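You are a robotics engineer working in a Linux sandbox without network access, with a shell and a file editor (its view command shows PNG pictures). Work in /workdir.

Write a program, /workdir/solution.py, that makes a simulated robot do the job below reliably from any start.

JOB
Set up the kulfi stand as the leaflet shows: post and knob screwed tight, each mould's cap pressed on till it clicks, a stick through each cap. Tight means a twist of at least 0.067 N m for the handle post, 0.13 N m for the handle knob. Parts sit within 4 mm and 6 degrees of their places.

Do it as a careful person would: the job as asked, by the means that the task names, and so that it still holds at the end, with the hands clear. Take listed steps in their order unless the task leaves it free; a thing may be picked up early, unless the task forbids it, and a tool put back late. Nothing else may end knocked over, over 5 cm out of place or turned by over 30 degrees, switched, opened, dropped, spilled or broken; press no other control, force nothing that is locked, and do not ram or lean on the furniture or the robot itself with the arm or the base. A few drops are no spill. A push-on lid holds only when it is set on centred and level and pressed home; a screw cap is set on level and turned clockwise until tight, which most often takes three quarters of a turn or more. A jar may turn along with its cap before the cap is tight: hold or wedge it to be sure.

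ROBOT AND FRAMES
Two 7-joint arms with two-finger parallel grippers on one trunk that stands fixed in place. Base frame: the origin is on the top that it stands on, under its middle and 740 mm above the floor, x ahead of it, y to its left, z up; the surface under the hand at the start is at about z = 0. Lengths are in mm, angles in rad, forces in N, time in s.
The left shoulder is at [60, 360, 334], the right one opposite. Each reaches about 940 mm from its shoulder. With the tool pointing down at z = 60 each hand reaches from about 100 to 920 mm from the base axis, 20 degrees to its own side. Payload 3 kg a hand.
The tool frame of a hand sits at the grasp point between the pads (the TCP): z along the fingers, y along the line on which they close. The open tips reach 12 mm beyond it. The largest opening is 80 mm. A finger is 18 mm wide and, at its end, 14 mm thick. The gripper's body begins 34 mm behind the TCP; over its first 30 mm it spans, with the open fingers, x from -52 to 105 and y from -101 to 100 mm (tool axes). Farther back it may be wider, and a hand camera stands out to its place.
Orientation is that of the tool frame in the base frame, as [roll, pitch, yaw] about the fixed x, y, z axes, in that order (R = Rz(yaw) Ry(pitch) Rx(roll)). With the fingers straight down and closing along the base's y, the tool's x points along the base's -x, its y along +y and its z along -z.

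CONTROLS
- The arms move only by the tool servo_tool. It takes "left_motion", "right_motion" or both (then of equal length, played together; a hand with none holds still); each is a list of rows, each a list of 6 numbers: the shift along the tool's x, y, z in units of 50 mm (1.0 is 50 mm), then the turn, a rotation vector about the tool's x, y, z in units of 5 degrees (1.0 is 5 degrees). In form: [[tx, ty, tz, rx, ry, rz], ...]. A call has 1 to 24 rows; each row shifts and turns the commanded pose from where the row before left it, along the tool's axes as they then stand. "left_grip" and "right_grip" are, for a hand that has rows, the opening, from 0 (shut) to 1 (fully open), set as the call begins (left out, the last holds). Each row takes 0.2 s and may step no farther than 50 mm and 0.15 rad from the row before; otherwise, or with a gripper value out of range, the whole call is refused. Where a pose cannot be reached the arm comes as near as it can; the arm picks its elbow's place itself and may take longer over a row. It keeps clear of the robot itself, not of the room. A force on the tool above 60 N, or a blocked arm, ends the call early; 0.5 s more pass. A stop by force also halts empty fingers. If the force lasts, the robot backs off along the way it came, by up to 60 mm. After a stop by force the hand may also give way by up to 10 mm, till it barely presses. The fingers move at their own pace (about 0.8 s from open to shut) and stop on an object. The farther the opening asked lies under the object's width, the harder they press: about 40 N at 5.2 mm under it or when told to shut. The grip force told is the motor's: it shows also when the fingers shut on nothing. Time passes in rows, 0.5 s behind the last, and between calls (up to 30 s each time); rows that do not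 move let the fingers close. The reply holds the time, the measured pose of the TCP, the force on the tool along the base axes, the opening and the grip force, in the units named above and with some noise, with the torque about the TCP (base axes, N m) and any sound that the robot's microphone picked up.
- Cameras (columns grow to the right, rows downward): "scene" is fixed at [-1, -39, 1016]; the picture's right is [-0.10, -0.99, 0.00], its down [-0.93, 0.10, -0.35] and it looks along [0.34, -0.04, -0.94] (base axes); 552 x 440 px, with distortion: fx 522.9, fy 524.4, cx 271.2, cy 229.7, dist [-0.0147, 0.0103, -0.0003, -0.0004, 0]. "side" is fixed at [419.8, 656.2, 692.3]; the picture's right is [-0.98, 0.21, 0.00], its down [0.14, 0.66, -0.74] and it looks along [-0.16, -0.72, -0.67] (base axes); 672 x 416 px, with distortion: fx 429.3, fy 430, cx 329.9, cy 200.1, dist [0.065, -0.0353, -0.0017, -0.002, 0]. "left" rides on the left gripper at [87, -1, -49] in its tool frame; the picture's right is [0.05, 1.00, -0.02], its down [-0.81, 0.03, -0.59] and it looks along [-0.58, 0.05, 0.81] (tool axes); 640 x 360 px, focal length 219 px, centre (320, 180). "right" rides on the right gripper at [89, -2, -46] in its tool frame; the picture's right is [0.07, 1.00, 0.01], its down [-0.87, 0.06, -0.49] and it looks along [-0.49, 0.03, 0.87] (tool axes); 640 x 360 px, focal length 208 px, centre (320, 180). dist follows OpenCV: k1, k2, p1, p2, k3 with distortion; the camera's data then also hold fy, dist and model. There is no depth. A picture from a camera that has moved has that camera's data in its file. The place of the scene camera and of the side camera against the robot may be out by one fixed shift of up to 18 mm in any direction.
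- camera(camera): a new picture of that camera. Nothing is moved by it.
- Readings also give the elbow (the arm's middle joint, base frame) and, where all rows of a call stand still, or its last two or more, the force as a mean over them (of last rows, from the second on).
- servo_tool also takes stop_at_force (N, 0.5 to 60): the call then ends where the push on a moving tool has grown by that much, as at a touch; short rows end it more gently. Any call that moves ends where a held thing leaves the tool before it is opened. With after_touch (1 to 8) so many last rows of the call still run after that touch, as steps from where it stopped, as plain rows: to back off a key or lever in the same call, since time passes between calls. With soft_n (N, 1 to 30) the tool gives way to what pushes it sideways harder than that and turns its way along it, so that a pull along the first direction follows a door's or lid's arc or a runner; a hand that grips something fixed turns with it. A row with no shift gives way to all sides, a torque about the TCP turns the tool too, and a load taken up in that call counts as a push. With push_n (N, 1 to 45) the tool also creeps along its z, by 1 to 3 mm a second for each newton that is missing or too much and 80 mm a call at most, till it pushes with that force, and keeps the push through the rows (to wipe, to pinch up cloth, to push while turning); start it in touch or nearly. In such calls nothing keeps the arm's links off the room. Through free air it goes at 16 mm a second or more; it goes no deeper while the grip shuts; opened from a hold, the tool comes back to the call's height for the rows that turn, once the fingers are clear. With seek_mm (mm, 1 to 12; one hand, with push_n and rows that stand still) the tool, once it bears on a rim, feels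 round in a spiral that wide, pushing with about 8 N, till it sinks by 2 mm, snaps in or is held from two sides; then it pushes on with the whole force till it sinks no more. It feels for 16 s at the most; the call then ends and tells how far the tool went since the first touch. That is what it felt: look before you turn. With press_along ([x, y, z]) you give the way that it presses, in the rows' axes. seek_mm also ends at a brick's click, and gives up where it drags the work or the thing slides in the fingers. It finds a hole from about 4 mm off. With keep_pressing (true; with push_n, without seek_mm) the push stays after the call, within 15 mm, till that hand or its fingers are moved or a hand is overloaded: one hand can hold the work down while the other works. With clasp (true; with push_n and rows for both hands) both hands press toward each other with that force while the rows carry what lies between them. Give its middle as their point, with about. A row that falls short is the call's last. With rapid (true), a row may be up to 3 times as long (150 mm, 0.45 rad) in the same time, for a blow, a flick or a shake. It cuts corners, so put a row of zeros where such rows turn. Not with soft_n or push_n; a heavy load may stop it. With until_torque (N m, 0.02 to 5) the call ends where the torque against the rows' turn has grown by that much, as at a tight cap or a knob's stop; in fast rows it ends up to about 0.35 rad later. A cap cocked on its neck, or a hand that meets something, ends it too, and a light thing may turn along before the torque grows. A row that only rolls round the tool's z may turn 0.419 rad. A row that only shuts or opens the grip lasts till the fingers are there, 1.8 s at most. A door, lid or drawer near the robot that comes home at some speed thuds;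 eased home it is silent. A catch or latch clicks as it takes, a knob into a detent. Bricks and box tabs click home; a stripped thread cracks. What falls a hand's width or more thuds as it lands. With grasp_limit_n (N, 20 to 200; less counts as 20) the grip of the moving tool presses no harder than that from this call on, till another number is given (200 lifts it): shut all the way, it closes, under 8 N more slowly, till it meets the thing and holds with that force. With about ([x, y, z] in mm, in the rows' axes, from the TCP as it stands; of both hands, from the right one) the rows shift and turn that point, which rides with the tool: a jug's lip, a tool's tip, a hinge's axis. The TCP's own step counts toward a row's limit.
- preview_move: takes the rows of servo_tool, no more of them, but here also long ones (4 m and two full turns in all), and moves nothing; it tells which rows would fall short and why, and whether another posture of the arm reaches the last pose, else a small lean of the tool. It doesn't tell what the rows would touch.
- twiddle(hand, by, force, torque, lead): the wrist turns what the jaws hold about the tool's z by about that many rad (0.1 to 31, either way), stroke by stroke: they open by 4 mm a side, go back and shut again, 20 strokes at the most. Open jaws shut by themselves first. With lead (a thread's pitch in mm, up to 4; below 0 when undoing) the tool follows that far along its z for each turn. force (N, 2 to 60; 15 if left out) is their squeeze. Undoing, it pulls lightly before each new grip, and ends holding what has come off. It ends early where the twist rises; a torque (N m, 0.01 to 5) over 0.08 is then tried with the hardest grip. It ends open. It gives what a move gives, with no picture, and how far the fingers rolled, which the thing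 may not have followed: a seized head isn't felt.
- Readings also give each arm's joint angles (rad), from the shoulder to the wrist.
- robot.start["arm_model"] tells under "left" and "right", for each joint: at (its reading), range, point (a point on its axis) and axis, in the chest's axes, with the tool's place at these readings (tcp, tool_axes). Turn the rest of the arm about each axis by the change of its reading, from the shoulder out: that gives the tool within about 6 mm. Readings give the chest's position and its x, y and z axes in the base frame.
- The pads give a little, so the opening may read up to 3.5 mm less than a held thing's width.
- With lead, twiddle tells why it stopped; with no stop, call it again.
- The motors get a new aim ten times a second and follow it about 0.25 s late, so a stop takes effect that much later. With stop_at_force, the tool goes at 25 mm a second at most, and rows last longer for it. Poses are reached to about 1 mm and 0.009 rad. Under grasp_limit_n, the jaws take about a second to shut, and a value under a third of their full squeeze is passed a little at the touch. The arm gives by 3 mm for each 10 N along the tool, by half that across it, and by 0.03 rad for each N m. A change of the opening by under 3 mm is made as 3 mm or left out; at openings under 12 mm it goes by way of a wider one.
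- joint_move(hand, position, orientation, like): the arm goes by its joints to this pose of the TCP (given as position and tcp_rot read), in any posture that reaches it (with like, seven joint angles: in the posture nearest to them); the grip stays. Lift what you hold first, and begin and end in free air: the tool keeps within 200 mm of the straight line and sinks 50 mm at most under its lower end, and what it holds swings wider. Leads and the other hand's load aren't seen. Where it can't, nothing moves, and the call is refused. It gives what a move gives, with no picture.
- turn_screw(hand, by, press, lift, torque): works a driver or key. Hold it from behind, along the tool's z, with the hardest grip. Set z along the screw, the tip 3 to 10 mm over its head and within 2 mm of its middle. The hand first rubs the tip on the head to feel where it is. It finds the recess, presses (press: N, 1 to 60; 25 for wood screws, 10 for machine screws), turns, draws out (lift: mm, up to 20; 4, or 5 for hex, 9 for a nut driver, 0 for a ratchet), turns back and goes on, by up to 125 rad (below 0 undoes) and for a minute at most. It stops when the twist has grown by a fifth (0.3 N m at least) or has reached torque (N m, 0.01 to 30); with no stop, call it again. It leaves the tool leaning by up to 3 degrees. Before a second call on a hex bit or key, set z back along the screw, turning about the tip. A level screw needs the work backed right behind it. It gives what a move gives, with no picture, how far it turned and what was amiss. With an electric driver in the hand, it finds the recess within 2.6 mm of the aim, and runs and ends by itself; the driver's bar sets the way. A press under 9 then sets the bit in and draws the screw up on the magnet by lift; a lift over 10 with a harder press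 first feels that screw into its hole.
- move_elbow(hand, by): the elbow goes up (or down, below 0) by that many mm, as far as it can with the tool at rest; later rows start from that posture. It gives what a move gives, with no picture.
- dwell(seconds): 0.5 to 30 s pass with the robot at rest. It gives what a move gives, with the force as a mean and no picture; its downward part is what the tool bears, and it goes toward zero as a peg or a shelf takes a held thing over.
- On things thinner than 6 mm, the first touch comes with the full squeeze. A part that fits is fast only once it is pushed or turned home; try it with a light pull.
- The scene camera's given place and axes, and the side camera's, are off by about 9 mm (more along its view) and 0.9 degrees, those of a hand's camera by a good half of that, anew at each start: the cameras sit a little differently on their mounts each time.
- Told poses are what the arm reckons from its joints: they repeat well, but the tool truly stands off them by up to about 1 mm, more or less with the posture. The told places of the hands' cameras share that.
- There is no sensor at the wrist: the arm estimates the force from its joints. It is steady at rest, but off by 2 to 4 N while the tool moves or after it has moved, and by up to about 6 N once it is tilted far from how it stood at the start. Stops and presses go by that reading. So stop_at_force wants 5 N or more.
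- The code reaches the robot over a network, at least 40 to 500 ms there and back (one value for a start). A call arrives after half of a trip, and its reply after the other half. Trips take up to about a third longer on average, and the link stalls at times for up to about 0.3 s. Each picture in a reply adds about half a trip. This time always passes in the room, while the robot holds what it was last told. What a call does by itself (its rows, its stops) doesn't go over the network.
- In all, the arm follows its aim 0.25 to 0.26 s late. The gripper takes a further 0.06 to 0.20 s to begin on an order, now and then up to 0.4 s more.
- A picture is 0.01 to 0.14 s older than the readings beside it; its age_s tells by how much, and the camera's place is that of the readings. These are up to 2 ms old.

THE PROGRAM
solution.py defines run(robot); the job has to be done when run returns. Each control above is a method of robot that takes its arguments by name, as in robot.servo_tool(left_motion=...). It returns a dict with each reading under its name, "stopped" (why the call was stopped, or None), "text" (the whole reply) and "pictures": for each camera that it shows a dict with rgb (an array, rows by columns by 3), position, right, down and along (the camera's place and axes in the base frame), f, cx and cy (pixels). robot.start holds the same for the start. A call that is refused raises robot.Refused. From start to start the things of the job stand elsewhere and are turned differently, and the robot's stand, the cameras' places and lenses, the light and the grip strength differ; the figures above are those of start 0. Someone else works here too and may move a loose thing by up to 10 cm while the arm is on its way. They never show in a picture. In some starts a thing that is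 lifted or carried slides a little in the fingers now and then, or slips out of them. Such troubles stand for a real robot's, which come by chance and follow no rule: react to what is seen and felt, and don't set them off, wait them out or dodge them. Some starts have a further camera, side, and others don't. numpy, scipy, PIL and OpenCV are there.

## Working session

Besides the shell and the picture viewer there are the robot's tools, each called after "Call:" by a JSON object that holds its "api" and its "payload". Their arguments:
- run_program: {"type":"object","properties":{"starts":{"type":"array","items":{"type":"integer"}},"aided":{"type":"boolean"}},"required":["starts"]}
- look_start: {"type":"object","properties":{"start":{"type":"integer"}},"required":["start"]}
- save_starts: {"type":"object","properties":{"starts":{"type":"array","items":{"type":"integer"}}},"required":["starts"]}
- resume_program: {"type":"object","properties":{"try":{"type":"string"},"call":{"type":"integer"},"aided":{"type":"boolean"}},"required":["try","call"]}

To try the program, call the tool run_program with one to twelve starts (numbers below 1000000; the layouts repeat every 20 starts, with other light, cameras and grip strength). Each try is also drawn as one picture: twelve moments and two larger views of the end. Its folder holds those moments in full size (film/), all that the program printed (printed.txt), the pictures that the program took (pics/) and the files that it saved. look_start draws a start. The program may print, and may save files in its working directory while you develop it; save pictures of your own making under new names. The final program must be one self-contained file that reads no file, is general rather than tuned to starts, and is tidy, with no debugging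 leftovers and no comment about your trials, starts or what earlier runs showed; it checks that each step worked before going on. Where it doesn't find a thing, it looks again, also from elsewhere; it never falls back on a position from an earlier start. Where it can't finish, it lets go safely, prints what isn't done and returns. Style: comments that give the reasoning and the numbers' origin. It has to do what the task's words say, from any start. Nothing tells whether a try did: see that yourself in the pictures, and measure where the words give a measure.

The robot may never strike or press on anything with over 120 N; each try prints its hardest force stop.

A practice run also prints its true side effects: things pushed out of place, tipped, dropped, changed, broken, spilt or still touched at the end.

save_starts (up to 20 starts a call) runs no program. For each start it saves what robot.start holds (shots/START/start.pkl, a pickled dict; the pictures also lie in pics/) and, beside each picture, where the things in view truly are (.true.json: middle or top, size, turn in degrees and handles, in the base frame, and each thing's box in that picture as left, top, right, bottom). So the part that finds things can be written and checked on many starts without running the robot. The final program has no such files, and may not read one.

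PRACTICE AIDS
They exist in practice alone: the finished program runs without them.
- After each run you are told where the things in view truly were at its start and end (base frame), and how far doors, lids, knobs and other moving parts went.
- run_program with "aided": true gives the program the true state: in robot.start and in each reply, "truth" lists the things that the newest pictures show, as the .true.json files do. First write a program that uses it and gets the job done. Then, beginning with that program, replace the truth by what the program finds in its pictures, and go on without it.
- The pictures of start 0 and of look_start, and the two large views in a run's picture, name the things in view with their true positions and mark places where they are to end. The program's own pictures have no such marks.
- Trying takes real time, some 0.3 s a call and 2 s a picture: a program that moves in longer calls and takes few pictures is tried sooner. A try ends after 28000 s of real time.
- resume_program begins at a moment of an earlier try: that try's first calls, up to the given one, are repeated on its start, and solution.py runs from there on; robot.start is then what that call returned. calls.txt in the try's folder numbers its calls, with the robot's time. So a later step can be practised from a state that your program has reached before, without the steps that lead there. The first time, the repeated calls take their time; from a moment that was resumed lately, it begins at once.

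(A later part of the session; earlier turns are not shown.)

```bash
cd /workdir/dev; head -c 29500 p1_motion.py
```

```text
"""Sets up the kulfi stand: post, knob, six moulds, six caps, six sticks.

Lengths are in mm, angles in rad. A hand's pose is [x, y, z, yaw, lean]: the jaws always close
along a level line, and the wrist leans by `lean` toward the heading `yaw`, away from its camera.
Every part is round and upright, so it may be set down with any yaw, but with the lean it was
taken with.
"""
from collections import namedtuple
from itertools import product

import cv2
import numpy as np
from scipy.optimize import least_squares
from scipy.spatial.distance import cdist
from scipy.spatial.transform import Rotation

UP = np.array([0.0, 0.0, 1.0])
CHANCE = np.random.default_rng(0)
TOUCH = 7  # N; the force reading wanders by up to 4 N on the move
# Of the balls that cover an arm: all but the gripper's; the wrist's; those from the forearm's end to the gripper.
LINKS, WRIST, HAND = slice(-4), slice(-5, -3), slice(-7, -1)
# The camera mast at the robot's middle, as [x, y, radius, top]: its foot, its plate, its pole's low end.
MAST = [[0, 0, 51, 60], *([x, 0, 33, 115] for x in range(-90, 51, 20)), [-8, 0, 24, 150], [-22, 0, 24, 220]]


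class Trouble(Exception):
    """A step did not go as planned; it may be tried again."""


class NoWay(Trouble):
    """A move was ruled out, or the arm fell short of it."""


def unit(angle):
    """Level unit vector(s) with this heading."""
    angle = np.asarray(angle, float)
    return np.stack([np.cos(angle), np.sin(angle), np.zeros_like(angle)], -1)


def heading(vector):
    return np.arctan2(vector[..., 1], vector[..., 0])


def span(vector):
    """Length of a vector's level part."""
    return np.hypot(vector[..., 0], vector[..., 1])


def wrap(angle, period=2 * np.pi):
    return (angle + period / 2) % period - period / 2


def tool_axes(pose):
    """The tool's x, y and z axes as columns, for one pose or many."""
    ahead, lean = unit(pose[..., 3]), pose[..., 4:5]
    x = np.sin(lean) * UP - np.cos(lean) * ahead
    z = -np.cos(lean) * UP - np.sin(lean) * ahead
    return np.stack([x, np.cross(z, x), z], -1)


def shifted(pose, shift=0.0, up=0.0, turn=0.0):
    pose = np.array(pose, float)
    pose[..., :3] += shift + up * UP
    pose[..., 3] += turn
    return pose


def cheapest_first(options):
    return sorted(options, key=lambda option: option[0])


def line(start, end, step=40.0, turn=0.13):
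    """Poses from start (left out) to end; a row may go 50 mm and 0.15 rad at most."""
    way = end - start
    rows = int(max(np.linalg.norm(way[:3]) / step, np.linalg.norm(way[3:]) / turn)) + 1
    return start + way * np.arange(1, rows + 1)[:, None] / rows


def corner_gap(side, above):
    """Distance from a thing, given how far beside it and how far over its top; below 0 inside it."""
    return np.where(np.minimum(side, above) > 0, np.hypot(side, above), np.maximum(side, above))


def gap_to_columns(points, columns):
    """Distance of points (..., 3) from the nearest upright cylinder [x, y, radius, top]."""
    columns = np.asarray(columns, float)
    return corner_gap(span(points[..., None, :2] - columns[:, :2]) - columns[:, 2],
                      points[..., None, 2] - columns[:, 3]).min(-1)


def gap_to_mast(points):
    """Its pole leans back by 1 in 4."""
    return np.minimum(gap_to_columns(points, MAST), np.hypot(points[..., 0] + (points[..., 2] - 100) / 4, points[..., 1]) - 25)


def hand_rods(opening):
    """The hand's underside as rods along its y: [x, z, inner |y|, outer |y|], 2.5 apart.
    The outlines were measured in pictures that one hand took of the other."""
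    half = opening / 2
    outlines = [(half, half + 14, [(-9, -6), (-9, 12), (9, 12), (9, -6)]),                   # fingertips
                (half, half + 19, [(-10, -20), (-10, -6), (10, -6), (10, -20)]),
                (half, half + 28, [(-11, -34), (-11, -20), (11, -20), (11, -34)]),
                (0, 103, [(-31, -110), (-19, -34), (19, -34), (31, -110)]),                  # body
                (0, 95, [(-35, -150), (-35, -110), (35, -110), (35, -150)]),                 # wrist
                (0, 28, [(-44, -150), (-44, -110), (44, -110), (44, -150)]),
                (0, 18, [(-54, -84), (-54, -45), (-22, -45)]),                               # box on its back
                (0, 7, [(27, -90), (78, -68)]),                                              # camera's bracket
                (0, 16, [(71, -65), (98, -48), (112, -71), (88, -88)])]                      # camera
    return np.array([[*point, inner, outer] for inner, outer, corners in outlines for a, b in zip(corners, corners[1:])
                     for point in np.linspace(a, b, int(span(np.subtract(a, b)) / 2.5) + 2)])


def droop(lean):
    """How far the fingers, and the rest of the hand, reach below the TCP."""
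    x, z = hand_rods(0).T[:2]
    depths = z * np.cos(lean) - x * np.sin(lean)
    return np.array([depths[z > -30].max(), depths[z < -30].max()])


def clearance(poses, opening, columns):
    """The least gap between the hand and the columns, for each pose."""
    (x, z, inner, outer), columns = hand_rods(opening).T[:, :, None], np.array(columns, float)
    gaps = []
    for pose in poses:
        near = columns[span(columns - pose[:4]) - columns[:, 2] < 170]
        offset, (cos, sin, _) = near[:, :2] - pose[:2], unit(pose[4])
        ahead, aside = offset @ unit(pose[3])[:2], np.abs(offset @ unit(pose[3] + np.pi / 2)[:2])
        side = np.hypot(ahead + x * cos + z * sin, aside - np.clip(aside, inner, outer)) - near[:, 2]
        gaps.append(corner_gap(side, pose[2] + x * sin - z * cos - near[:, 3]).min(initial=99))
    return np.array(gaps)


def keeps_clear(way, opening, columns):
    """Whether the hand stays 5 from things, or nearly as far as it is at the way's end."""
    gaps = clearance(np.concatenate([line(a, b, 8 if b[2] < a[2] - 1 else 48) for a, b in zip(way, way[1:])]), opening, columns)
    return gaps.min() >= min(5, gaps[-1] - 1)


class Room:
    """Where the arms' links may not go. The robot keeps clear of itself, but not of the room.

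    The kit lies in the corner of a counter. Measured from the stand, along the counter's edges,
    the back wall is 380 ahead, and the side wall 625 to the right with a window in it. The
    leaflet leans toward the back wall at 50 degrees, from 200 ahead, left of the stand. The
    counter ends 575 to the left, at a side table with another leaflet on it.
    """
    # Boxes as (lowest corner, highest corner) in [ahead, left, up].
    BOXES = np.array([[[380, -3e3, -3e3], [3e3, 3e3, 3e3]],      # back wall
                      [[85, -3e3, 770], [3e3, 3e3, 3e3]],        # shelf on it
                      [[240, -3e3, 675], [3e3, 3e3, 3e3]],       # room for the shelf's brackets
                      [[-60, 585, -3e3], [3e3, 3e3, 220]],       # side table and its leaflet
                      [[-3e3, -3e3, -3e3], [3e3, -625, 3e3]],    # side wall
                      [[-3e3, -3e3, 410], [-270, -595, 3e3]],    # window frame
                      [[-3e3, -3e3, 410], [-255, -555, 500]]])   # window sill

    def __init__(self):
        self.origin, self.axes = np.zeros(3), np.eye(3)

    def anchor(self, origin, yaw):
        self.origin, self.axes = origin.copy(), np.stack([unit(yaw), unit(yaw + np.pi / 2), UP], 1)

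    def place(self, ahead, left):
        return self.origin + self.axes @ [ahead, left, 0]

    def gap(self, points):
        local = (points - self.origin) @ self.axes
        outside = np.maximum(self.BOXES[:, 0] - local[..., None, :], local[..., None, :] - self.BOXES[:, 1])
        to_box = np.linalg.norm(np.maximum(outside, 0), axis=-1) + np.minimum(outside.max(-1), 0)
        to_leaflet = np.maximum((local - [200, 0, 0]) @ [-0.77, 0, 0.64], -50 - local[..., 1])
        return np.min([gap_to_mast(points), to_box.min(-1), to_leaflet], 0)


class Arm:
    """One arm: its readings, a model of its joints, and moves that are checked before they run."""

    def __init__(self, robot, name, room):
        self.robot, self.name, self.room = robot, name, room
        self.side = 1 if name == "left" else -1
        model, chest = robot.start["arm_model"][name], np.array(robot.start["chest position"])
        self.at, self.limits = np.array(model["at"]), np.array(model["range"])
        self.joint_axes = np.array(model["axis"])
        self.joint_points = np.array(model["point"] + [model["tcp"]]) + chest
        self.model_tool = np.array(model["tool_axes"]).T
        self.base = self.joint_points[0] * [1, 1, 0]
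        self.forearm_sense = np.sign(self.joint_axes[4] @ (self.joint_points[5] - self.joint_points[3]))
        self.mount, self.held, self.other, self.cornered, self.heard = np.zeros(6), None, None, False, ""
        self.read(robot.start)
        self.source = self.pose

    def read(self, reply):
        def get(key):
            return np.array(reply[f"{self.name}_{key}"], float)
        self.joints, self.opening = get("joint angles"), float(get("opening"))
        self.position = get("position")
        self.axes = Rotation.from_euler("xyz", get("tcp_rot")).as_matrix()
        self.push = reply.get(f"{self.name}_mean force", get("ft_force"))[2]
        self.twist, self.squeeze = get("torque")[2], float(get("finger_force"))
        self.heard += str(reply.get("heard", ""))
        yaw, lean = heading(self.axes[:, 1]) - np.pi / 2, np.arctan2(self.axes[2, 0], -self.axes[2, 2])
        self.pose = self.on_lap(np.array([*self.position, yaw, lean]), self.joints)
        self.aim, self.aim_axes = self.pose, self.axes

    def on_lap(self, pose, joints):
        """The hand turns by more than a full circle; its joints tell on which lap the yaw is."""
        off = pose[..., 3] - self.bearing(pose) - self.side * (joints[..., 4] + joints[..., 6])
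        return shifted(pose, turn=wrap(off) - off)

    def bearing(self, point):
        return heading(point[..., :3] - self.base)

    # ---- the model -------------------------------------------------------------------------

    def forward(self, joints):
        """Joint axes, joint points with the TCP last, and tool axes, for rows of joint angles."""
        turn = np.tile(np.eye(3), (len(joints), 1, 1))
        axes, points = [], [np.tile(self.joint_points[0], (len(joints), 1))]
        for axis, link, angle in zip(self.joint_axes, np.diff(self.joint_points, axis=0), (joints - self.at).T):
            axes.append(turn @ axis)
            turn = turn @ Rotation.from_rotvec(angle[:, None] * axis).as_matrix()
            points.append(points[-1] + turn @ link)
        return np.stack(axes, 1), np.stack(points, 1), turn @ self.model_tool

    def solve(self, joints, poses, free=1.0):
        """Least joint motion that reaches the poses, which is how the robot itself moves."""
        goal = tool_axes(poses)
        for _ in range(14):
            axes, points, tool = self.forward(joints)
            error = np.c_[(poses[:, :3] - points[:, 7]) / 1000,
                          Rotation.from_matrix(goal @ tool.swapaxes(1, 2)).as_rotvec()]
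            reached = np.abs(error).max(1) < 1e-3
            if reached.all():
                break
            slope = np.concatenate([np.cross(axes, points[:, 7:] - points[:, :7]) / 1000, axes], 2) * free
            step = (slope @ np.linalg.solve(slope.swapaxes(1, 2) @ slope + 1e-4 * np.eye(6), error[..., None]))[..., 0]
            joints = joints + step / np.maximum(1, np.abs(step).max(1, keepdims=True) / 0.4)
        return joints, reached

    def seed(self, poses, roll):
        bearing, seed = self.bearing(poses), np.tile([0, 0, 0, 2.2, 0, 0.9, 0], (len(poses), 1))
        seed[:, 0], seed[:, 4], seed[:, 6] = -self.side * bearing, roll, self.side * (poses[:, 3] - bearing) - roll
        return seed

    def upright(self, poses):
        """Joint angles with the elbow straight up (third joint at zero), and about how many mm the
        hand could stray before they would no longer do; below 0 they don't."""
        joints, reached = self.solve(self.seed(poses, 0), poses, (np.arange(7) != 2)[:, None])
        # A joint at its end makes the robot throw the elbow about, and so does a forearm that rolls
        # far under a nearly stretched wrist. The last joint also has to make up for the elbow's creep.
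        roll = 1 + 2 * np.clip(joints[:, 5] - 0.6, 0, 0.3) - np.abs(joints[:, 4])
        slack = np.min([300 * self.to_limit(joints, [0.085] * 6 + [0.25]), self.room_gap(joints) - 15, 60 * roll], 0)
        return joints, np.where(reached, slack, -500)

    def rolled(self, poses, roll):
        """The same with the forearm rolled by that angle. The hand sits 88 beside the forearm's
        axis, so it can then come down much nearer to the arm's base."""
        joints = self.seed(poses, roll) + [0, 0.4, 0, 0.5, 0, -0.9, 0]
        for _ in range(2):
            joints, reached = self.solve(joints, poses, (np.arange(7) != 4)[:, None])
        joints[:, 6] = self.limits[6].mean() + wrap(joints[:, 6] - self.limits[6].mean())
        return joints, np.where(reached, self.slack(joints), -500)

    def slack(self, joints):
        middles, radii = self.balls(joints)
        to_shoulder = gap_to_columns(middles[:, WRIST], [[*self.base[:2], 72, 420]]) - radii[WRIST]
        return np.min([300 * self.to_limit(joints, 0.085), self.room_gap(joints) - 8, to_shoulder.min(1) - 15], 0)

    def balls(self, joints):
        """Middles and radii of balls that cover upper arm, shoulder, elbow, forearm (which passes the
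        wrist on its right), wrist, hand and camera."""
        axes, points, tool = self.forward(joints)
        balls = [(points[:, 1] + share * (points[:, 2] - points[:, 1]), 58) for share in (0.35, 0.6, 0.85)]
        balls += [(points[:, joint] + out * axes[:, joint], 56) for joint, out in ((1, -78), (1, 78), (3, -58), (3, 58))]
        balls += [(points[:, 5] - back * axes[:, 4] * self.forearm_sense - right * axes[:, 5], radius)
                  for back, right, radius in ((340, 0, 60), (230, 0, 60), (120, 70, 45), (0, 76, 56), (0, 0, 56))]
        balls += [(points[:, 7] + tool @ middle, radius) for *middle, radius in
                  ([0, 0, -240, 50], [0, 0, -135, 45], [0, 72, -65, 35], [0, -72, -65, 35], [90, 0, -68, 25])]
        return np.stack([middle for middle, _ in balls], 1), np.array([radius for _, radius in balls])

    def room_gap(self, joints):
        middles, radii = self.balls(joints)
        to_shoulder = np.linalg.norm(middles - self.other.joint_points[1], axis=-1) - 120
        to_base = gap_to_columns(middles, [[*self.other.base[:2], 85, 334]])
        return (np.min([self.room.gap(middles), to_shoulder, to_base], 0) - radii).min(1)

    def gap_to_other(self, joints):
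        (middles, radii), (others, _) = self.balls(joints), self.other.balls(self.other.joints[None])
        return (np.linalg.norm(middles[:, :, None] - others[0], axis=-1) - radii - radii[:, None]).min((1, 2))

    def gap_to_things(self, joints, columns):
        """Of the arm down to its wrist, which a hand that leans far brings down among the parts."""
        middles, radii = self.balls(joints)
        things = [column for column in columns if span(column[:3] - self.base) > 60]
        return (gap_to_columns(middles[:, LINKS], things) - radii[LINKS]).min(1)

    def crowding(self, joints):
        """By how much the arm is too near the rest of the robot for joint_move, which asks far more
        room than rows do: 60 from the mast, 85 from the other arm, 105 from the bases."""
        middles, radii = self.balls(joints)
        own, other = (gap_to_columns(middles, [[*arm.base[:2], 72, 420]]) - radii for arm in (self, self.other))
        gaps = [(gap_to_mast(middles) - radii).min(1) - 60, self.gap_to_other(joints) - 85,
                own[:, HAND].min(1) - 105, other.min(1) - 105]
        return -np.minimum(gaps, 0).sum(0)

    def to_limit(self, joints, margins=0.015):
        return (np.minimum(joints - self.limits[:, 0], self.limits[:, 1] - joints) - margins).min(1)

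    def eased(self, poses):
        """The poses, each moved from or toward the arm's base as far as joints and room require."""
        offsets = np.arange(-140, 260, 10)
        tries = shifted(np.repeat(poses[:, None], len(offsets), 1), unit(self.bearing(poses))[:, None] * offsets[:, None])
        slack = self.upright(tries.reshape(-1, 5))[1].reshape(tries.shape[:2])
        # Higher up, the hand also has to stay off its own shoulder.
        slack = np.minimum(slack, span(tries[..., :3] - self.base) - np.minimum(60 + tries[..., 2], 220))
        return tries[np.arange(len(poses)), np.argmin(np.abs(offsets) - 5 * np.minimum(slack, 0), 1)]

    def hover(self, pose, lift):
        """A pose over this one; near an arm's base it also has to draw back the way the wrist leans."""
        back = np.copysign(0.4 * lift, pose[4]) * unit(pose[3])
        poses = shifted(np.tile(pose, (4, 1)), np.arange(4)[:, None] * back, up=lift)
        slacks = [self.upright(poses)[1] + 3, *(span(poses[:, :3] - arm.base) - 155 for arm in (self, self.other))]
        return poses[np.argmax(np.clip(slacks, -40, 0).sum(0))]

    def follow(self, joints, poses):
        """These joint angles and those at each of the poses; None if one is out of reach."""
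        postures = [joints]
        for pose in poses:
            ahead, reached = self.solve(postures[-1][None], pose[None])
            if not reached[0] or self.to_limit(ahead)[0] < 0:
                return None
            postures.append(ahead[0])
        return np.array(postures)

    def can_follow(self, poses, most_roll=np.pi):
        postures = self.follow(self.joints, poses)
        if postures is None:
            return False
        gaps, rolls = self.room_gap(postures), np.abs(postures[:, 4])
        return gaps.min() >= min(0, gaps[0] - 3) and rolls.max() <= max(most_roll, rolls[0] + 0.6)

    def free_space(self, joints, columns, opening):
        """A test of postures for a way that starts with these joint angles: the hand keeps 8 from
        things and gains height as it goes, and the arms stay 30 apart; or no less so than at the start."""
        hand = np.array([[x, side * y, z] for x, z, inner, outer in hand_rods(opening)[::5] for side in (-1, 1)
                         for y in np.linspace(inner, outer, int(outer - inner) // 20 + 2)])
        if self.held:
            hand = np.r_[hand, (self.held.rims() - self.position) @ self.axes]
        origin = self.forward(joints[None])[1][0, 7]

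        def margins(postures):
            _, points, tool = self.forward(postures)
            corners = points[:, 7:] + hand @ tool.swapaxes(1, 2)
            return np.stack([gap_to_columns(corners, columns).min(1) - 8, self.gap_to_things(postures, columns) - 15,
                             self.slack(postures), self.gap_to_other(postures) - 30,
                             corners[..., 2].min(1) - 40 - np.minimum(0.4 * span(points[:, 7] - origin), 110)], 1)

        least = np.minimum(margins(joints[None]) - 2, 0)
        return lambda postures: (margins(postures) > least).all(1)

    def retreat(self, joints, pose, is_free):
        """Poses that lead from a tight place to where the arm has room to swing, and its joint angles
        there. Of many chance steps, the few that gain most room and height are followed further."""
        ways, postures = np.array([[pose, pose]]), joints[None]
        for _ in range(40):
            lack = self.crowding(postures) + np.maximum(190 - ways[:, -1, 2], 0)
            best = np.resize(np.argsort(lack - 0.3 * np.minimum(self.slack(postures), 30))[:8], 64)
            ways, postures = ways[best], postures[best]
            steps = 0.5 * (ways[:, -1] - ways[:, -2]) + CHANCE.uniform(-1, 1, (64, 5)) * [10, 10, 10, 0.05, 0.05]
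            ahead, good = self.solve(postures, ways[:, -1] + steps)
            good &= is_free(ahead) & (np.abs(ahead - postures).max(1) < 0.15)
            if not lack[best[0]] or not good.any():
                break
            ways, postures = np.concatenate([ways, ways[:, -1:] + steps[:, None]], 1)[good], ahead[good]
        return ways[0, 1:], postures[0]

    def way_out(self, joints, is_free, height):
        """A way in joint angles from any posture to an upright one in the open ahead, and its last
        pose; or None. It is found by growing a tree of short, clear steps toward random aims."""
        poses = np.array([[*(self.base + reach * unit(bearing) + (height + 20) * UP), bearing + turn, lean]
                          for reach in (330, 450) for bearing in self.side * np.array([-0.9, -0.45, 0])
                          for turn in np.arange(-3, 3.1, 0.75) for lean in (0, 0.5)])
        goals, slack = self.upright(poses)
        most = self.crowding(joints[None])[0] + 10
        good = (slack > 5) & (self.crowding(goals) < most)
        poses, goals = poses[good], goals[good]

        def clear(starts, ends):
            ways = np.linspace(starts, ends, int(np.abs(ends - starts).max() / 0.05) + 2)[1:]
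            postures = ways.reshape(-1, 7)
            return (is_free(postures) & (self.crowding(postures) < most)).reshape(len(ways), -1).all(0)

        tree, parents = joints[None], [0]
        for _ in range(70 * good.any()):
            aims = goals[CHANCE.integers(len(goals), size=32)]
            aims[8:] += (joints - aims[8:]) * CHANCE.random((24, 1)) + CHANCE.normal(0, 0.6, (24, 7))
            near = cdist(aims, tree).argmin(1)
            steps = aims - tree[near]
            steps /= np.maximum(np.linalg.norm(steps, axis=1) / CHANCE.uniform(0.05, 0.4, 32), 1)[:, None]
            good = clear(tree[near], tree[near] + steps)
            tree, parents = np.r_[tree, (tree[near] + steps)[good]], parents + list(near[good])
            distances = cdist(tree, goals)
            node, goal = np.unravel_index(distances.argmin(), distances.shape)
            if clear(tree[node], goals[goal]):
                way = [goals[goal]]
                while node:
                    if not clear(way[0], tree[parents[node]]):
                        way.insert(0, tree[node])
                    node = parents[node]
                return np.array([joints, *way]), poses[goal]
        return None

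    # ---- moves -----------------------------------------------------------------------------

    def rows(self, poses):
        """A row at the present aim stands still, even where a swing has left the jaws aslant."""
        rows, position, axes = [], self.aim[:3], self.aim_axes
        for pose in poses:
            goal = self.aim_axes if (pose == self.aim).all() else tool_axes(pose)
            turn = Rotation.from_matrix(axes.T @ goal).as_rotvec()
            rows.append(np.r_[axes.T @ (pose[:3] - position) / 50, np.degrees(turn) / 5].round(6).tolist())
            position, axes = pose[:3], goal
        return rows

    def level_jaws(self):
        """A swing that was cut short leaves them aslant, by up to 90 degrees."""
        turn = Rotation.from_matrix(self.aim_axes.T @ tool_axes(self.aim)).as_rotvec(degrees=True)
        if np.linalg.norm(turn) > 2:
            self.read(self.robot.servo_tool(**{f"{self.name}_motion": [[0, 0, 0, *(turn / 5 / 12).tolist()]] * 12}))

    def may_follow(self, poses, most_roll=1.75):
        """Whether the way suits the model, without the forearm flipping over, and the robot too,
        which knows its distance from itself."""
        return self.can_follow(poses, most_roll) and not self.objection(poses)

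    def objection(self, poses):
        """What the robot has against the way; empty if nothing."""
        poses = poses[np.unique(np.linspace(0, len(poses) - 1, 24).round().astype(int))]
        try:
            reply = self.robot.preview_move(**{f"{self.name}_motion": self.rows(poses)})
        except self.robot.Refused as refusal:
            return str(refusal)
        return reply["text"] if any("fall short" in key for key in reply) else ""

    def play(self, poses, opening=None, pressing=False, **options):
        """Runs the poses; True if a stop that was asked for ended them.

        Rows count from the robot's aim. In free air that is the measured pose; while the hand
        is `pressing`, the aim lies beyond it, and the arm's give makes the force.
        """
        if (poses != self.aim).any():
            if not self.can_follow(poses):
                raise NoWay(f"the {self.name} arm has no safe way there")
            self.level_jaws()
        if opening is not None:
            options[f"{self.name}_grip"] = float(np.clip(opening / 80, 0, 1))
        for first in range(0, len(poses), 24):
            chunk = poses[first:first + 24]
            reply = self.robot.servo_tool(**{f"{self.name}_motion": self.rows(chunk)}, **options)
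            self.read(reply)
            if any("out of reach" in key for key in reply):
                raise NoWay(f"the {self.name} arm fell short")
            if reply["stopped"]:
                if {"stop_at_force", "until_torque"} & set(options) and "left the tool" not in reply["stopped"]:
                    return True
                raise Trouble(reply["stopped"])
            if pressing:
                self.aim, self.aim_axes = chunk[-1], tool_axes(chunk[-1])
        return False

    def move(self, pose, step=40.0, turn=0.13, rest=0, **options):
        return self.play(np.array([*line(self.aim, pose, step, turn)] + [pose] * rest), **options)

    def settle(self, pose, **options):
        """Moves there, then takes out what the joints' friction has left of the way."""
        self.move(pose, rest=1, **options)
        for _ in range(2):
            if span(self.pose - pose) > 0.4 or np.abs(self.axes - tool_axes(pose)).max() > 0.006:
                self.move(pose, rest=1)

    def grip(self, opening, **options):
        self.play(self.aim[None], opening, **options)

    def feel(self, poses):
        """Goes down through the poses; True if it bears on something first. Friction shifts the
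        force reading where a joint turns back, so a stop only counts if the hand gets no farther."""
        height = np.inf
        while len(poses) and self.play(poses, stop_at_force=TOUCH):
            if self.pose[2] > height - 1:
                return True
            height = self.pose[2]
            poses = poses[poses[:, 2] < height - 1]
        return False

    def relax(self):
        """Takes back any push, and reads the gripper anew."""
        self.move(self.pose, 4, rest=2)

    def joint_move(self, position, axes, joints):
        turn = Rotation.from_matrix(axes).as_euler("xyz")
        try:
            self.read(reply := self.robot.joint_move(hand=self.name, position=position.tolist(),
                                                     orientation=turn.tolist(), like=joints.tolist()))
        except self.robot.Refused:
            return False
        if reply["stopped"]:
            raise Trouble(reply["stopped"])
        return np.abs(np.diff(self.balls(np.array([self.joints, joints]))[0][:, 5:], axis=0)).max() < 40

    def swing(self, way):
        """Follows a way in joint angles, in steps so short that the robot takes no detour."""
        steps = np.concatenate([np.linspace(a, b, int(np.abs(b - a).max() / 0.3) + 2)[1:] for a, b in zip(way, way[1:])])
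        _, points, tool = self.forward(steps)
        self.cornered = True
        return all(self.joint_move(*step) for step in zip(points[:, 7], tool, steps))

    def straighten(self):
        """The elbow creeps sideways from move to move; this puts it back up. The joints go straight
        from aim to aim, so the hand only stays put if these lie close together."""
        joints, slack = self.upright(self.pose[None])
        off = np.abs(self.joints - joints).max()
        if off > 0.15 and slack[0] > -3 and not self.twisted():
            steps = np.linspace(self.joints, joints[0], int(off / 0.45) + 2)
            steps = self.solve(steps, np.tile(self.pose, (len(steps), 1)))[0]
            position, axes = self.position, self.axes
            if np.abs(self.forward((steps[1:] + steps[:-1]) / 2)[1][:, 7] - position).max() > 10:
                self.cornered = True
            else:
                all(self.joint_move(position, axes, step) for step in steps[1:])

    def twisted(self):
        """Whether forearm or elbow are far from where the upright posture has them."""
        joints, slack = self.upright(self.pose[None])
        return abs(self.joints[4] - joints[0, 4]) > 1 or abs(np.sin(self.joints[1]) * np.sin(self.joints[2])) > 0.65 \
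            or slack[0] < -25 and np.abs(self.joints - joints).max() > 0.4

    def break_out(self, columns, height):
        """Brings a cornered or twisted arm back to where the plain routes work."""
        if self.cornered or self.twisted():
            poses = line(self.pose, self.hover(self.pose, 30), 10)
            if keeps_clear(np.r_[poses[::-1], [self.pose]], self.opening, columns) and self.may_follow(poses):
                self.play(poses)
            for _ in range(6):
                poses = self.retreat(self.joints, self.pose, self.free_space(self.joints, columns, self.opening))[0]
                if len(poses) > 1 and self.may_follow(poses, np.pi):
                    self.play(poses)
                found = self.way_out(self.joints, self.free_space(self.joints, columns, self.opening), height)
                if found and self.swing(found[0]):
                    self.cornered = False
                    return
```

```bash
cd /workdir/dev; tail -c +29400 p1_motion.py; cat hooks.txt; cat hook.py
```

```text
 found and self.swing(found[0]):
                    self.cornered = False
                    return
                # Left to find its own way, the robot may sink by 50; so that is only done from high up.
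                ahead = np.array([*(self.base + [330, 0, height + 100]), 0, 0])
                if self.pose[2] > height + 100 and self.joint_move(ahead[:3], tool_axes(ahead), self.upright(ahead[None])[0][0]):
                    self.cornered = False
                    return

    def route(self, start, end, height):
        """Up to `height`, round the arm's base on an arc, and down to the end."""
        def polar(pose):
            return np.array([span(pose[:3] - self.base), self.bearing(pose), max(pose[2], height), *pose[3:]])
        a, b = polar(start), polar(end)
        length = np.linalg.norm((b - a)[:3] * [1, max(a[0], b[0], 350), 1])
        arc = np.linspace(a, b, int(max(length / 38, np.linalg.norm((b - a)[3:]) / 0.125)) + 2)
        arc[:, :3] = self.base + arc[:, :1] * unit(arc[:, 1]) + arc[:, 2:3] * UP
        corners = [start, *self.eased(np.r_[line(start, arc[0]), arc[1:], line(arc[-1], end)][:-1]), end]
        return np.concatenate([line(p, q, 48, 0.14) for p, q in zip(corners, corners[1:])])

    def ways_to(self, pose, height):
        """The plain route there, then one on which the wrist first turns in the open, ahead of the robot."""
        yield self.route(self.pose, pose, height)
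        bearing = -0.6 * self.side
        via = np.array([*(self.base + 420 * unit(bearing) + height * UP), pose[3] - self.bearing(pose) + bearing, pose[4]])
        via = self.eased(via[None])[0]
        yield np.r_[self.route(self.pose, via, height), self.route(via, pose, height)]

    def rise(self, height):
        if self.pose[2] < height - 2:
            self.play(self.route(self.pose, self.eased(shifted(self.pose, up=height - self.pose[2])[None])[0], height))
        self.straighten()

    def travel(self, pose, height, opening=None):
        """The fingers open or shut only once the hand is above everything."""
        if abs(self.joints[2]) > 0.2 or opening is not None and abs(opening - self.opening) > 2:
            self.rise(height)
        for way in self.ways_to(pose, height):
            if self.may_follow(way):
                return self.play(np.r_[way, [pose]], opening)
        raise NoWay(f"the {self.name} arm can't get there")

    def view(self):
        """A new picture from this hand, with the fingers blanked out."""
        view = View(self.robot.camera(camera=self.name)["pictures"][self.name], self.mount)
        for side in (-1, 1):
            finger = [[x, side * (self.opening / 2 + y), z] for x in (-12, 12)
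                      for y, z in ((1, 14), (17, 14), (1, -36), (32, -36))]
            view.hide(self.position + finger @ self.axes.T)
        return view
_res = lambda s, r, *a: _short(r)
_wrap(Job, 'find_stand', 1, lambda s, r: f'{s.stand.place} {s.scale} {_err(s.stand)} room {np.degrees(heading(s.room.axes[:, 0])):.0f}')
_wrap(Job, 'calibrate', 1, lambda s, r, a: f'{a.mount * [1, 1, 1, 57, 57, 57]} {s.stand.place} {s.scale[0]:.3f} {_err(s.stand)}\n     {_loose(s)}')
_wrap(Job, 'add', 1)
_wrap(Job, 'confirm', 0, lambda s, r, k, a, n: f'{s.fitted[k, n].likeness:.2f} off {s.fitted[k, n].place[:3] - s.seat_foot(k, n)} {_err(s.fitted[k, n])} {r}')
_wrap(Job, 'survey', 0, lambda s, r, *a: f'{len(r)} ' + _loose(s))
_wrap(Job, 'choose_part', 0, _res)
_wrap(Job, 'take', 0, lambda s, r, *a: f'open {r.opening:.1f} w {r.held.width:.1f} held {r.held.place}')
_wrap(Job, 'nearest', 0, lambda s, r, *a: f'{r.place} {r.likeness:.2f} {_err(r)}')
_wrap(Job, 'choose_grasp', 0, lambda s, r, *a: f'{r[0]} {"ROLLED " + str(r[1][1][-1]) if r[1] else ""}' if r else 'None')
_wrap(Job, 'bring', 0, lambda s, r, a, g: f'{_short(r)} held {a.held.place * [1, 1, 1, 57, 57, 57]}')
_wrap(Job, 'track_stand', 0, lambda s, r, a: f'{r:.2f} {s.stand.place[[0, 1, 2, 5]] * [1, 1, 1, 57.3]} {_err(s.stand)}')
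for _n in ('lower', 'over_handle'): _wrap(Job, _n, 0, _res)
for _n in ('tighten', 'turn_stand', 'recover', 'withdraw'): _wrap(Job, _n, 1)
_wrap(Job, 'press_home', 1)
_wrap(Arm, 'way_out', 0, lambda s, r, *a: f'{s.name} {r and len(r[0])}')
_wrap(Arm, 'swing', 0, lambda s, r, w: f'{r} {s.joints}')
_play = Arm.play
def _checked_play(arm, poses, *a, **k):
    q = arm.joints[None]
    for p in poses: q = arm.solve(q, p[None])[0]
    r = _play(arm, poses, *a, **k)
    if not r and np.abs(q[0] - arm.joints).max() > 0.12: log('   joints off', arm.name, poses[-1], q[0], arm.joints)
    return r
Arm.play = _checked_play
_obj = Arm.objection
def _told(arm, poses):
    r = _obj(arm, poses)
    if r and len(poses) > 1: log('   robot says no', arm.name, poses[-1], r.split('short:')[-1].replace(', ', ',')[:150])
    return r
Arm.objection = _told
_wrap(Arm, 'retreat', 0, lambda s, r, *a: f'{s.name} {len(r[0])} {r[0][-1]} crowd {s.crowding(r[1][None])}')
_wrap(Job, 'put_back', 0)
def _pose(p): return f'{p.middle} ax {p.axes[:, 2]} l {p.likeness:.2f} {"F" if p.fallen else ""} {_err(p)}'
_wrap(Job, 'note_fallen', 0, lambda s, r, *a: ' '.join(map(_pose, r)))
_wrap(Job, 'set_upright', 1, lambda s, r, a: f'{s.tried[-1]}')
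_wrap(Job, 'seize', 1, lambda s, r, a, *b: f'{a.pose} open {a.opening:.1f} upright {upright_lean(a.held):.2f}')
_wrap(Job, 'search', 0, lambda s, r, k: f'{s.searched.get(k)} {s.mishaps.get(k)}')
_feel = Arm.feel
def _felt(arm, poses):
    r = _feel(arm, poses)
    if arm.held and arm.held.kind is STICK: log('< lower stick', r, f'= {arm.pose[2] - poses[-1][2] - 3:.1f}')
    return r
Arm.feel = _felt


# ======== development hook ========
import pickle, time, traceback, functools
np.set_printoptions(precision=2, suppress=True, linewidth=220)
_LOG = open('log.txt', 'w'); _S = dict(clock=0, n=0, truth=[], rec=[], job=None, depth=0)
def log(*a): print(f"[{_S['n']} {_S['clock']:.0f}s]", *a, file=_LOG, flush=True)
class _Spy:
    def __init__(s, robot): s._r = robot; s.start = robot.start; s.Refused = robot.Refused; _S['rec'].append(('start', {}, robot.start))
    def __getattr__(s, name):
        f = getattr(s._r, name)
        def call(**k):
            try: d = f(**k)
            except s.Refused as e:
                _S['rec'].append((name, k, str(e))); log('REFUSED', name, e); raise
            _S['n'] += 1; _S['clock'] = d.get('clock', _S['clock'])
            if d.get('truth'): _S['truth'] = d['truth']
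            e = dict(d)
            if e.get('pictures'): e['pictures'] = {c: dict(p, rgb=cv2.imencode('.png', p['rgb'], [cv2.IMWRITE_PNG_COMPRESSION, 1])[1] if _KEEP else None) for c, p in e['pictures'].items()}
            _S['rec'].append((name, k, e))
            if d.get('stopped'): log('   stopped:', str(d['stopped'])[:110])
            if d.get('heard'): log('   heard:', d['heard'])
            return d
        return call
_KEEP = False
def _short(x):
    if isinstance(x, Arm): return x.name
    if isinstance(x, Kind): return x.name
    if isinstance(x, Part): return f'{x.kind.name}{x.position}'
    if callable(x): return ''
    if isinstance(x, View): return 'V'
    if isinstance(x, list) and len(x) > 8: return '..'
    if isinstance(x, (list, tuple)): return '(' + ','.join(_short(y) for y in x[:4]) + ')'
    if isinstance(x, np.ndarray) and x.ndim > 1: return str(x[-1])
    if isinstance(x, float): return f'{x:.2f}'
    return str(x)
def _wrap(cls, name, before=False, after=None):
    f = getattr(cls, name)
    @functools.wraps(f)
    def g(self, *a, **k):
        if before: log('>', name, *map(_short, a))
        try: r = f(self, *a, **k)
        except Trouble as e:
            if not hasattr(e, 'told'):
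                e.told = 1; log('!! TROUBLE', e, 'in', '/'.join(fr.name for fr in traceback.extract_tb(e.__traceback__) if fr.name != 'g'))
            raise
        if after: log('<', name, *map(_short, a), '=', after(self, r, *a))
        return r
    setattr(cls, name, g)
_NAMES = {'stand': 'kulfi stand', 'mould': 'kulfi mould', 'stick': 'kulfi stick', 'post': 'handle post', 'knob': 'handle knob', 'cap': 'kulfi mould cap'}
def _err(part):
    c = part.at(UP * (33.5 if part.kind is STAND else part.kind.height / 2))
    T = [t for t in _S['truth'] if t['name'] == _NAMES[part.kind.name] and span(c - t['centre']) < 30]
    return '' if not T else 'err' + str((c - min(T, key=lambda t: span(c - t['centre']))['centre']).round(1))
def _loose(job):
    return ' | '.join(f'{k.name} ' + ' '.join(f'({p.position[0]:.0f},{p.position[1]:.0f},{p.position[2]:.0f}:{p.likeness:.2f})' for p in job.loose if p.kind is k) for k in HANDLING if any(p.kind is k for p in job.loose))
exec(_HOOKS)
_run = run
def run(robot):
    t = time.time()
    try: _run(_Spy(robot))
    except Exception: log(traceback.format_exc()); raise
    finally:
        log('END real', round(time.time() - t), 'cpu', round(time.process_time()), 'pics', sum(r[0] == 'camera' for r in _S['rec']))
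        pickle.dump(_S['rec'], open('rec.pkl', 'wb'))
```

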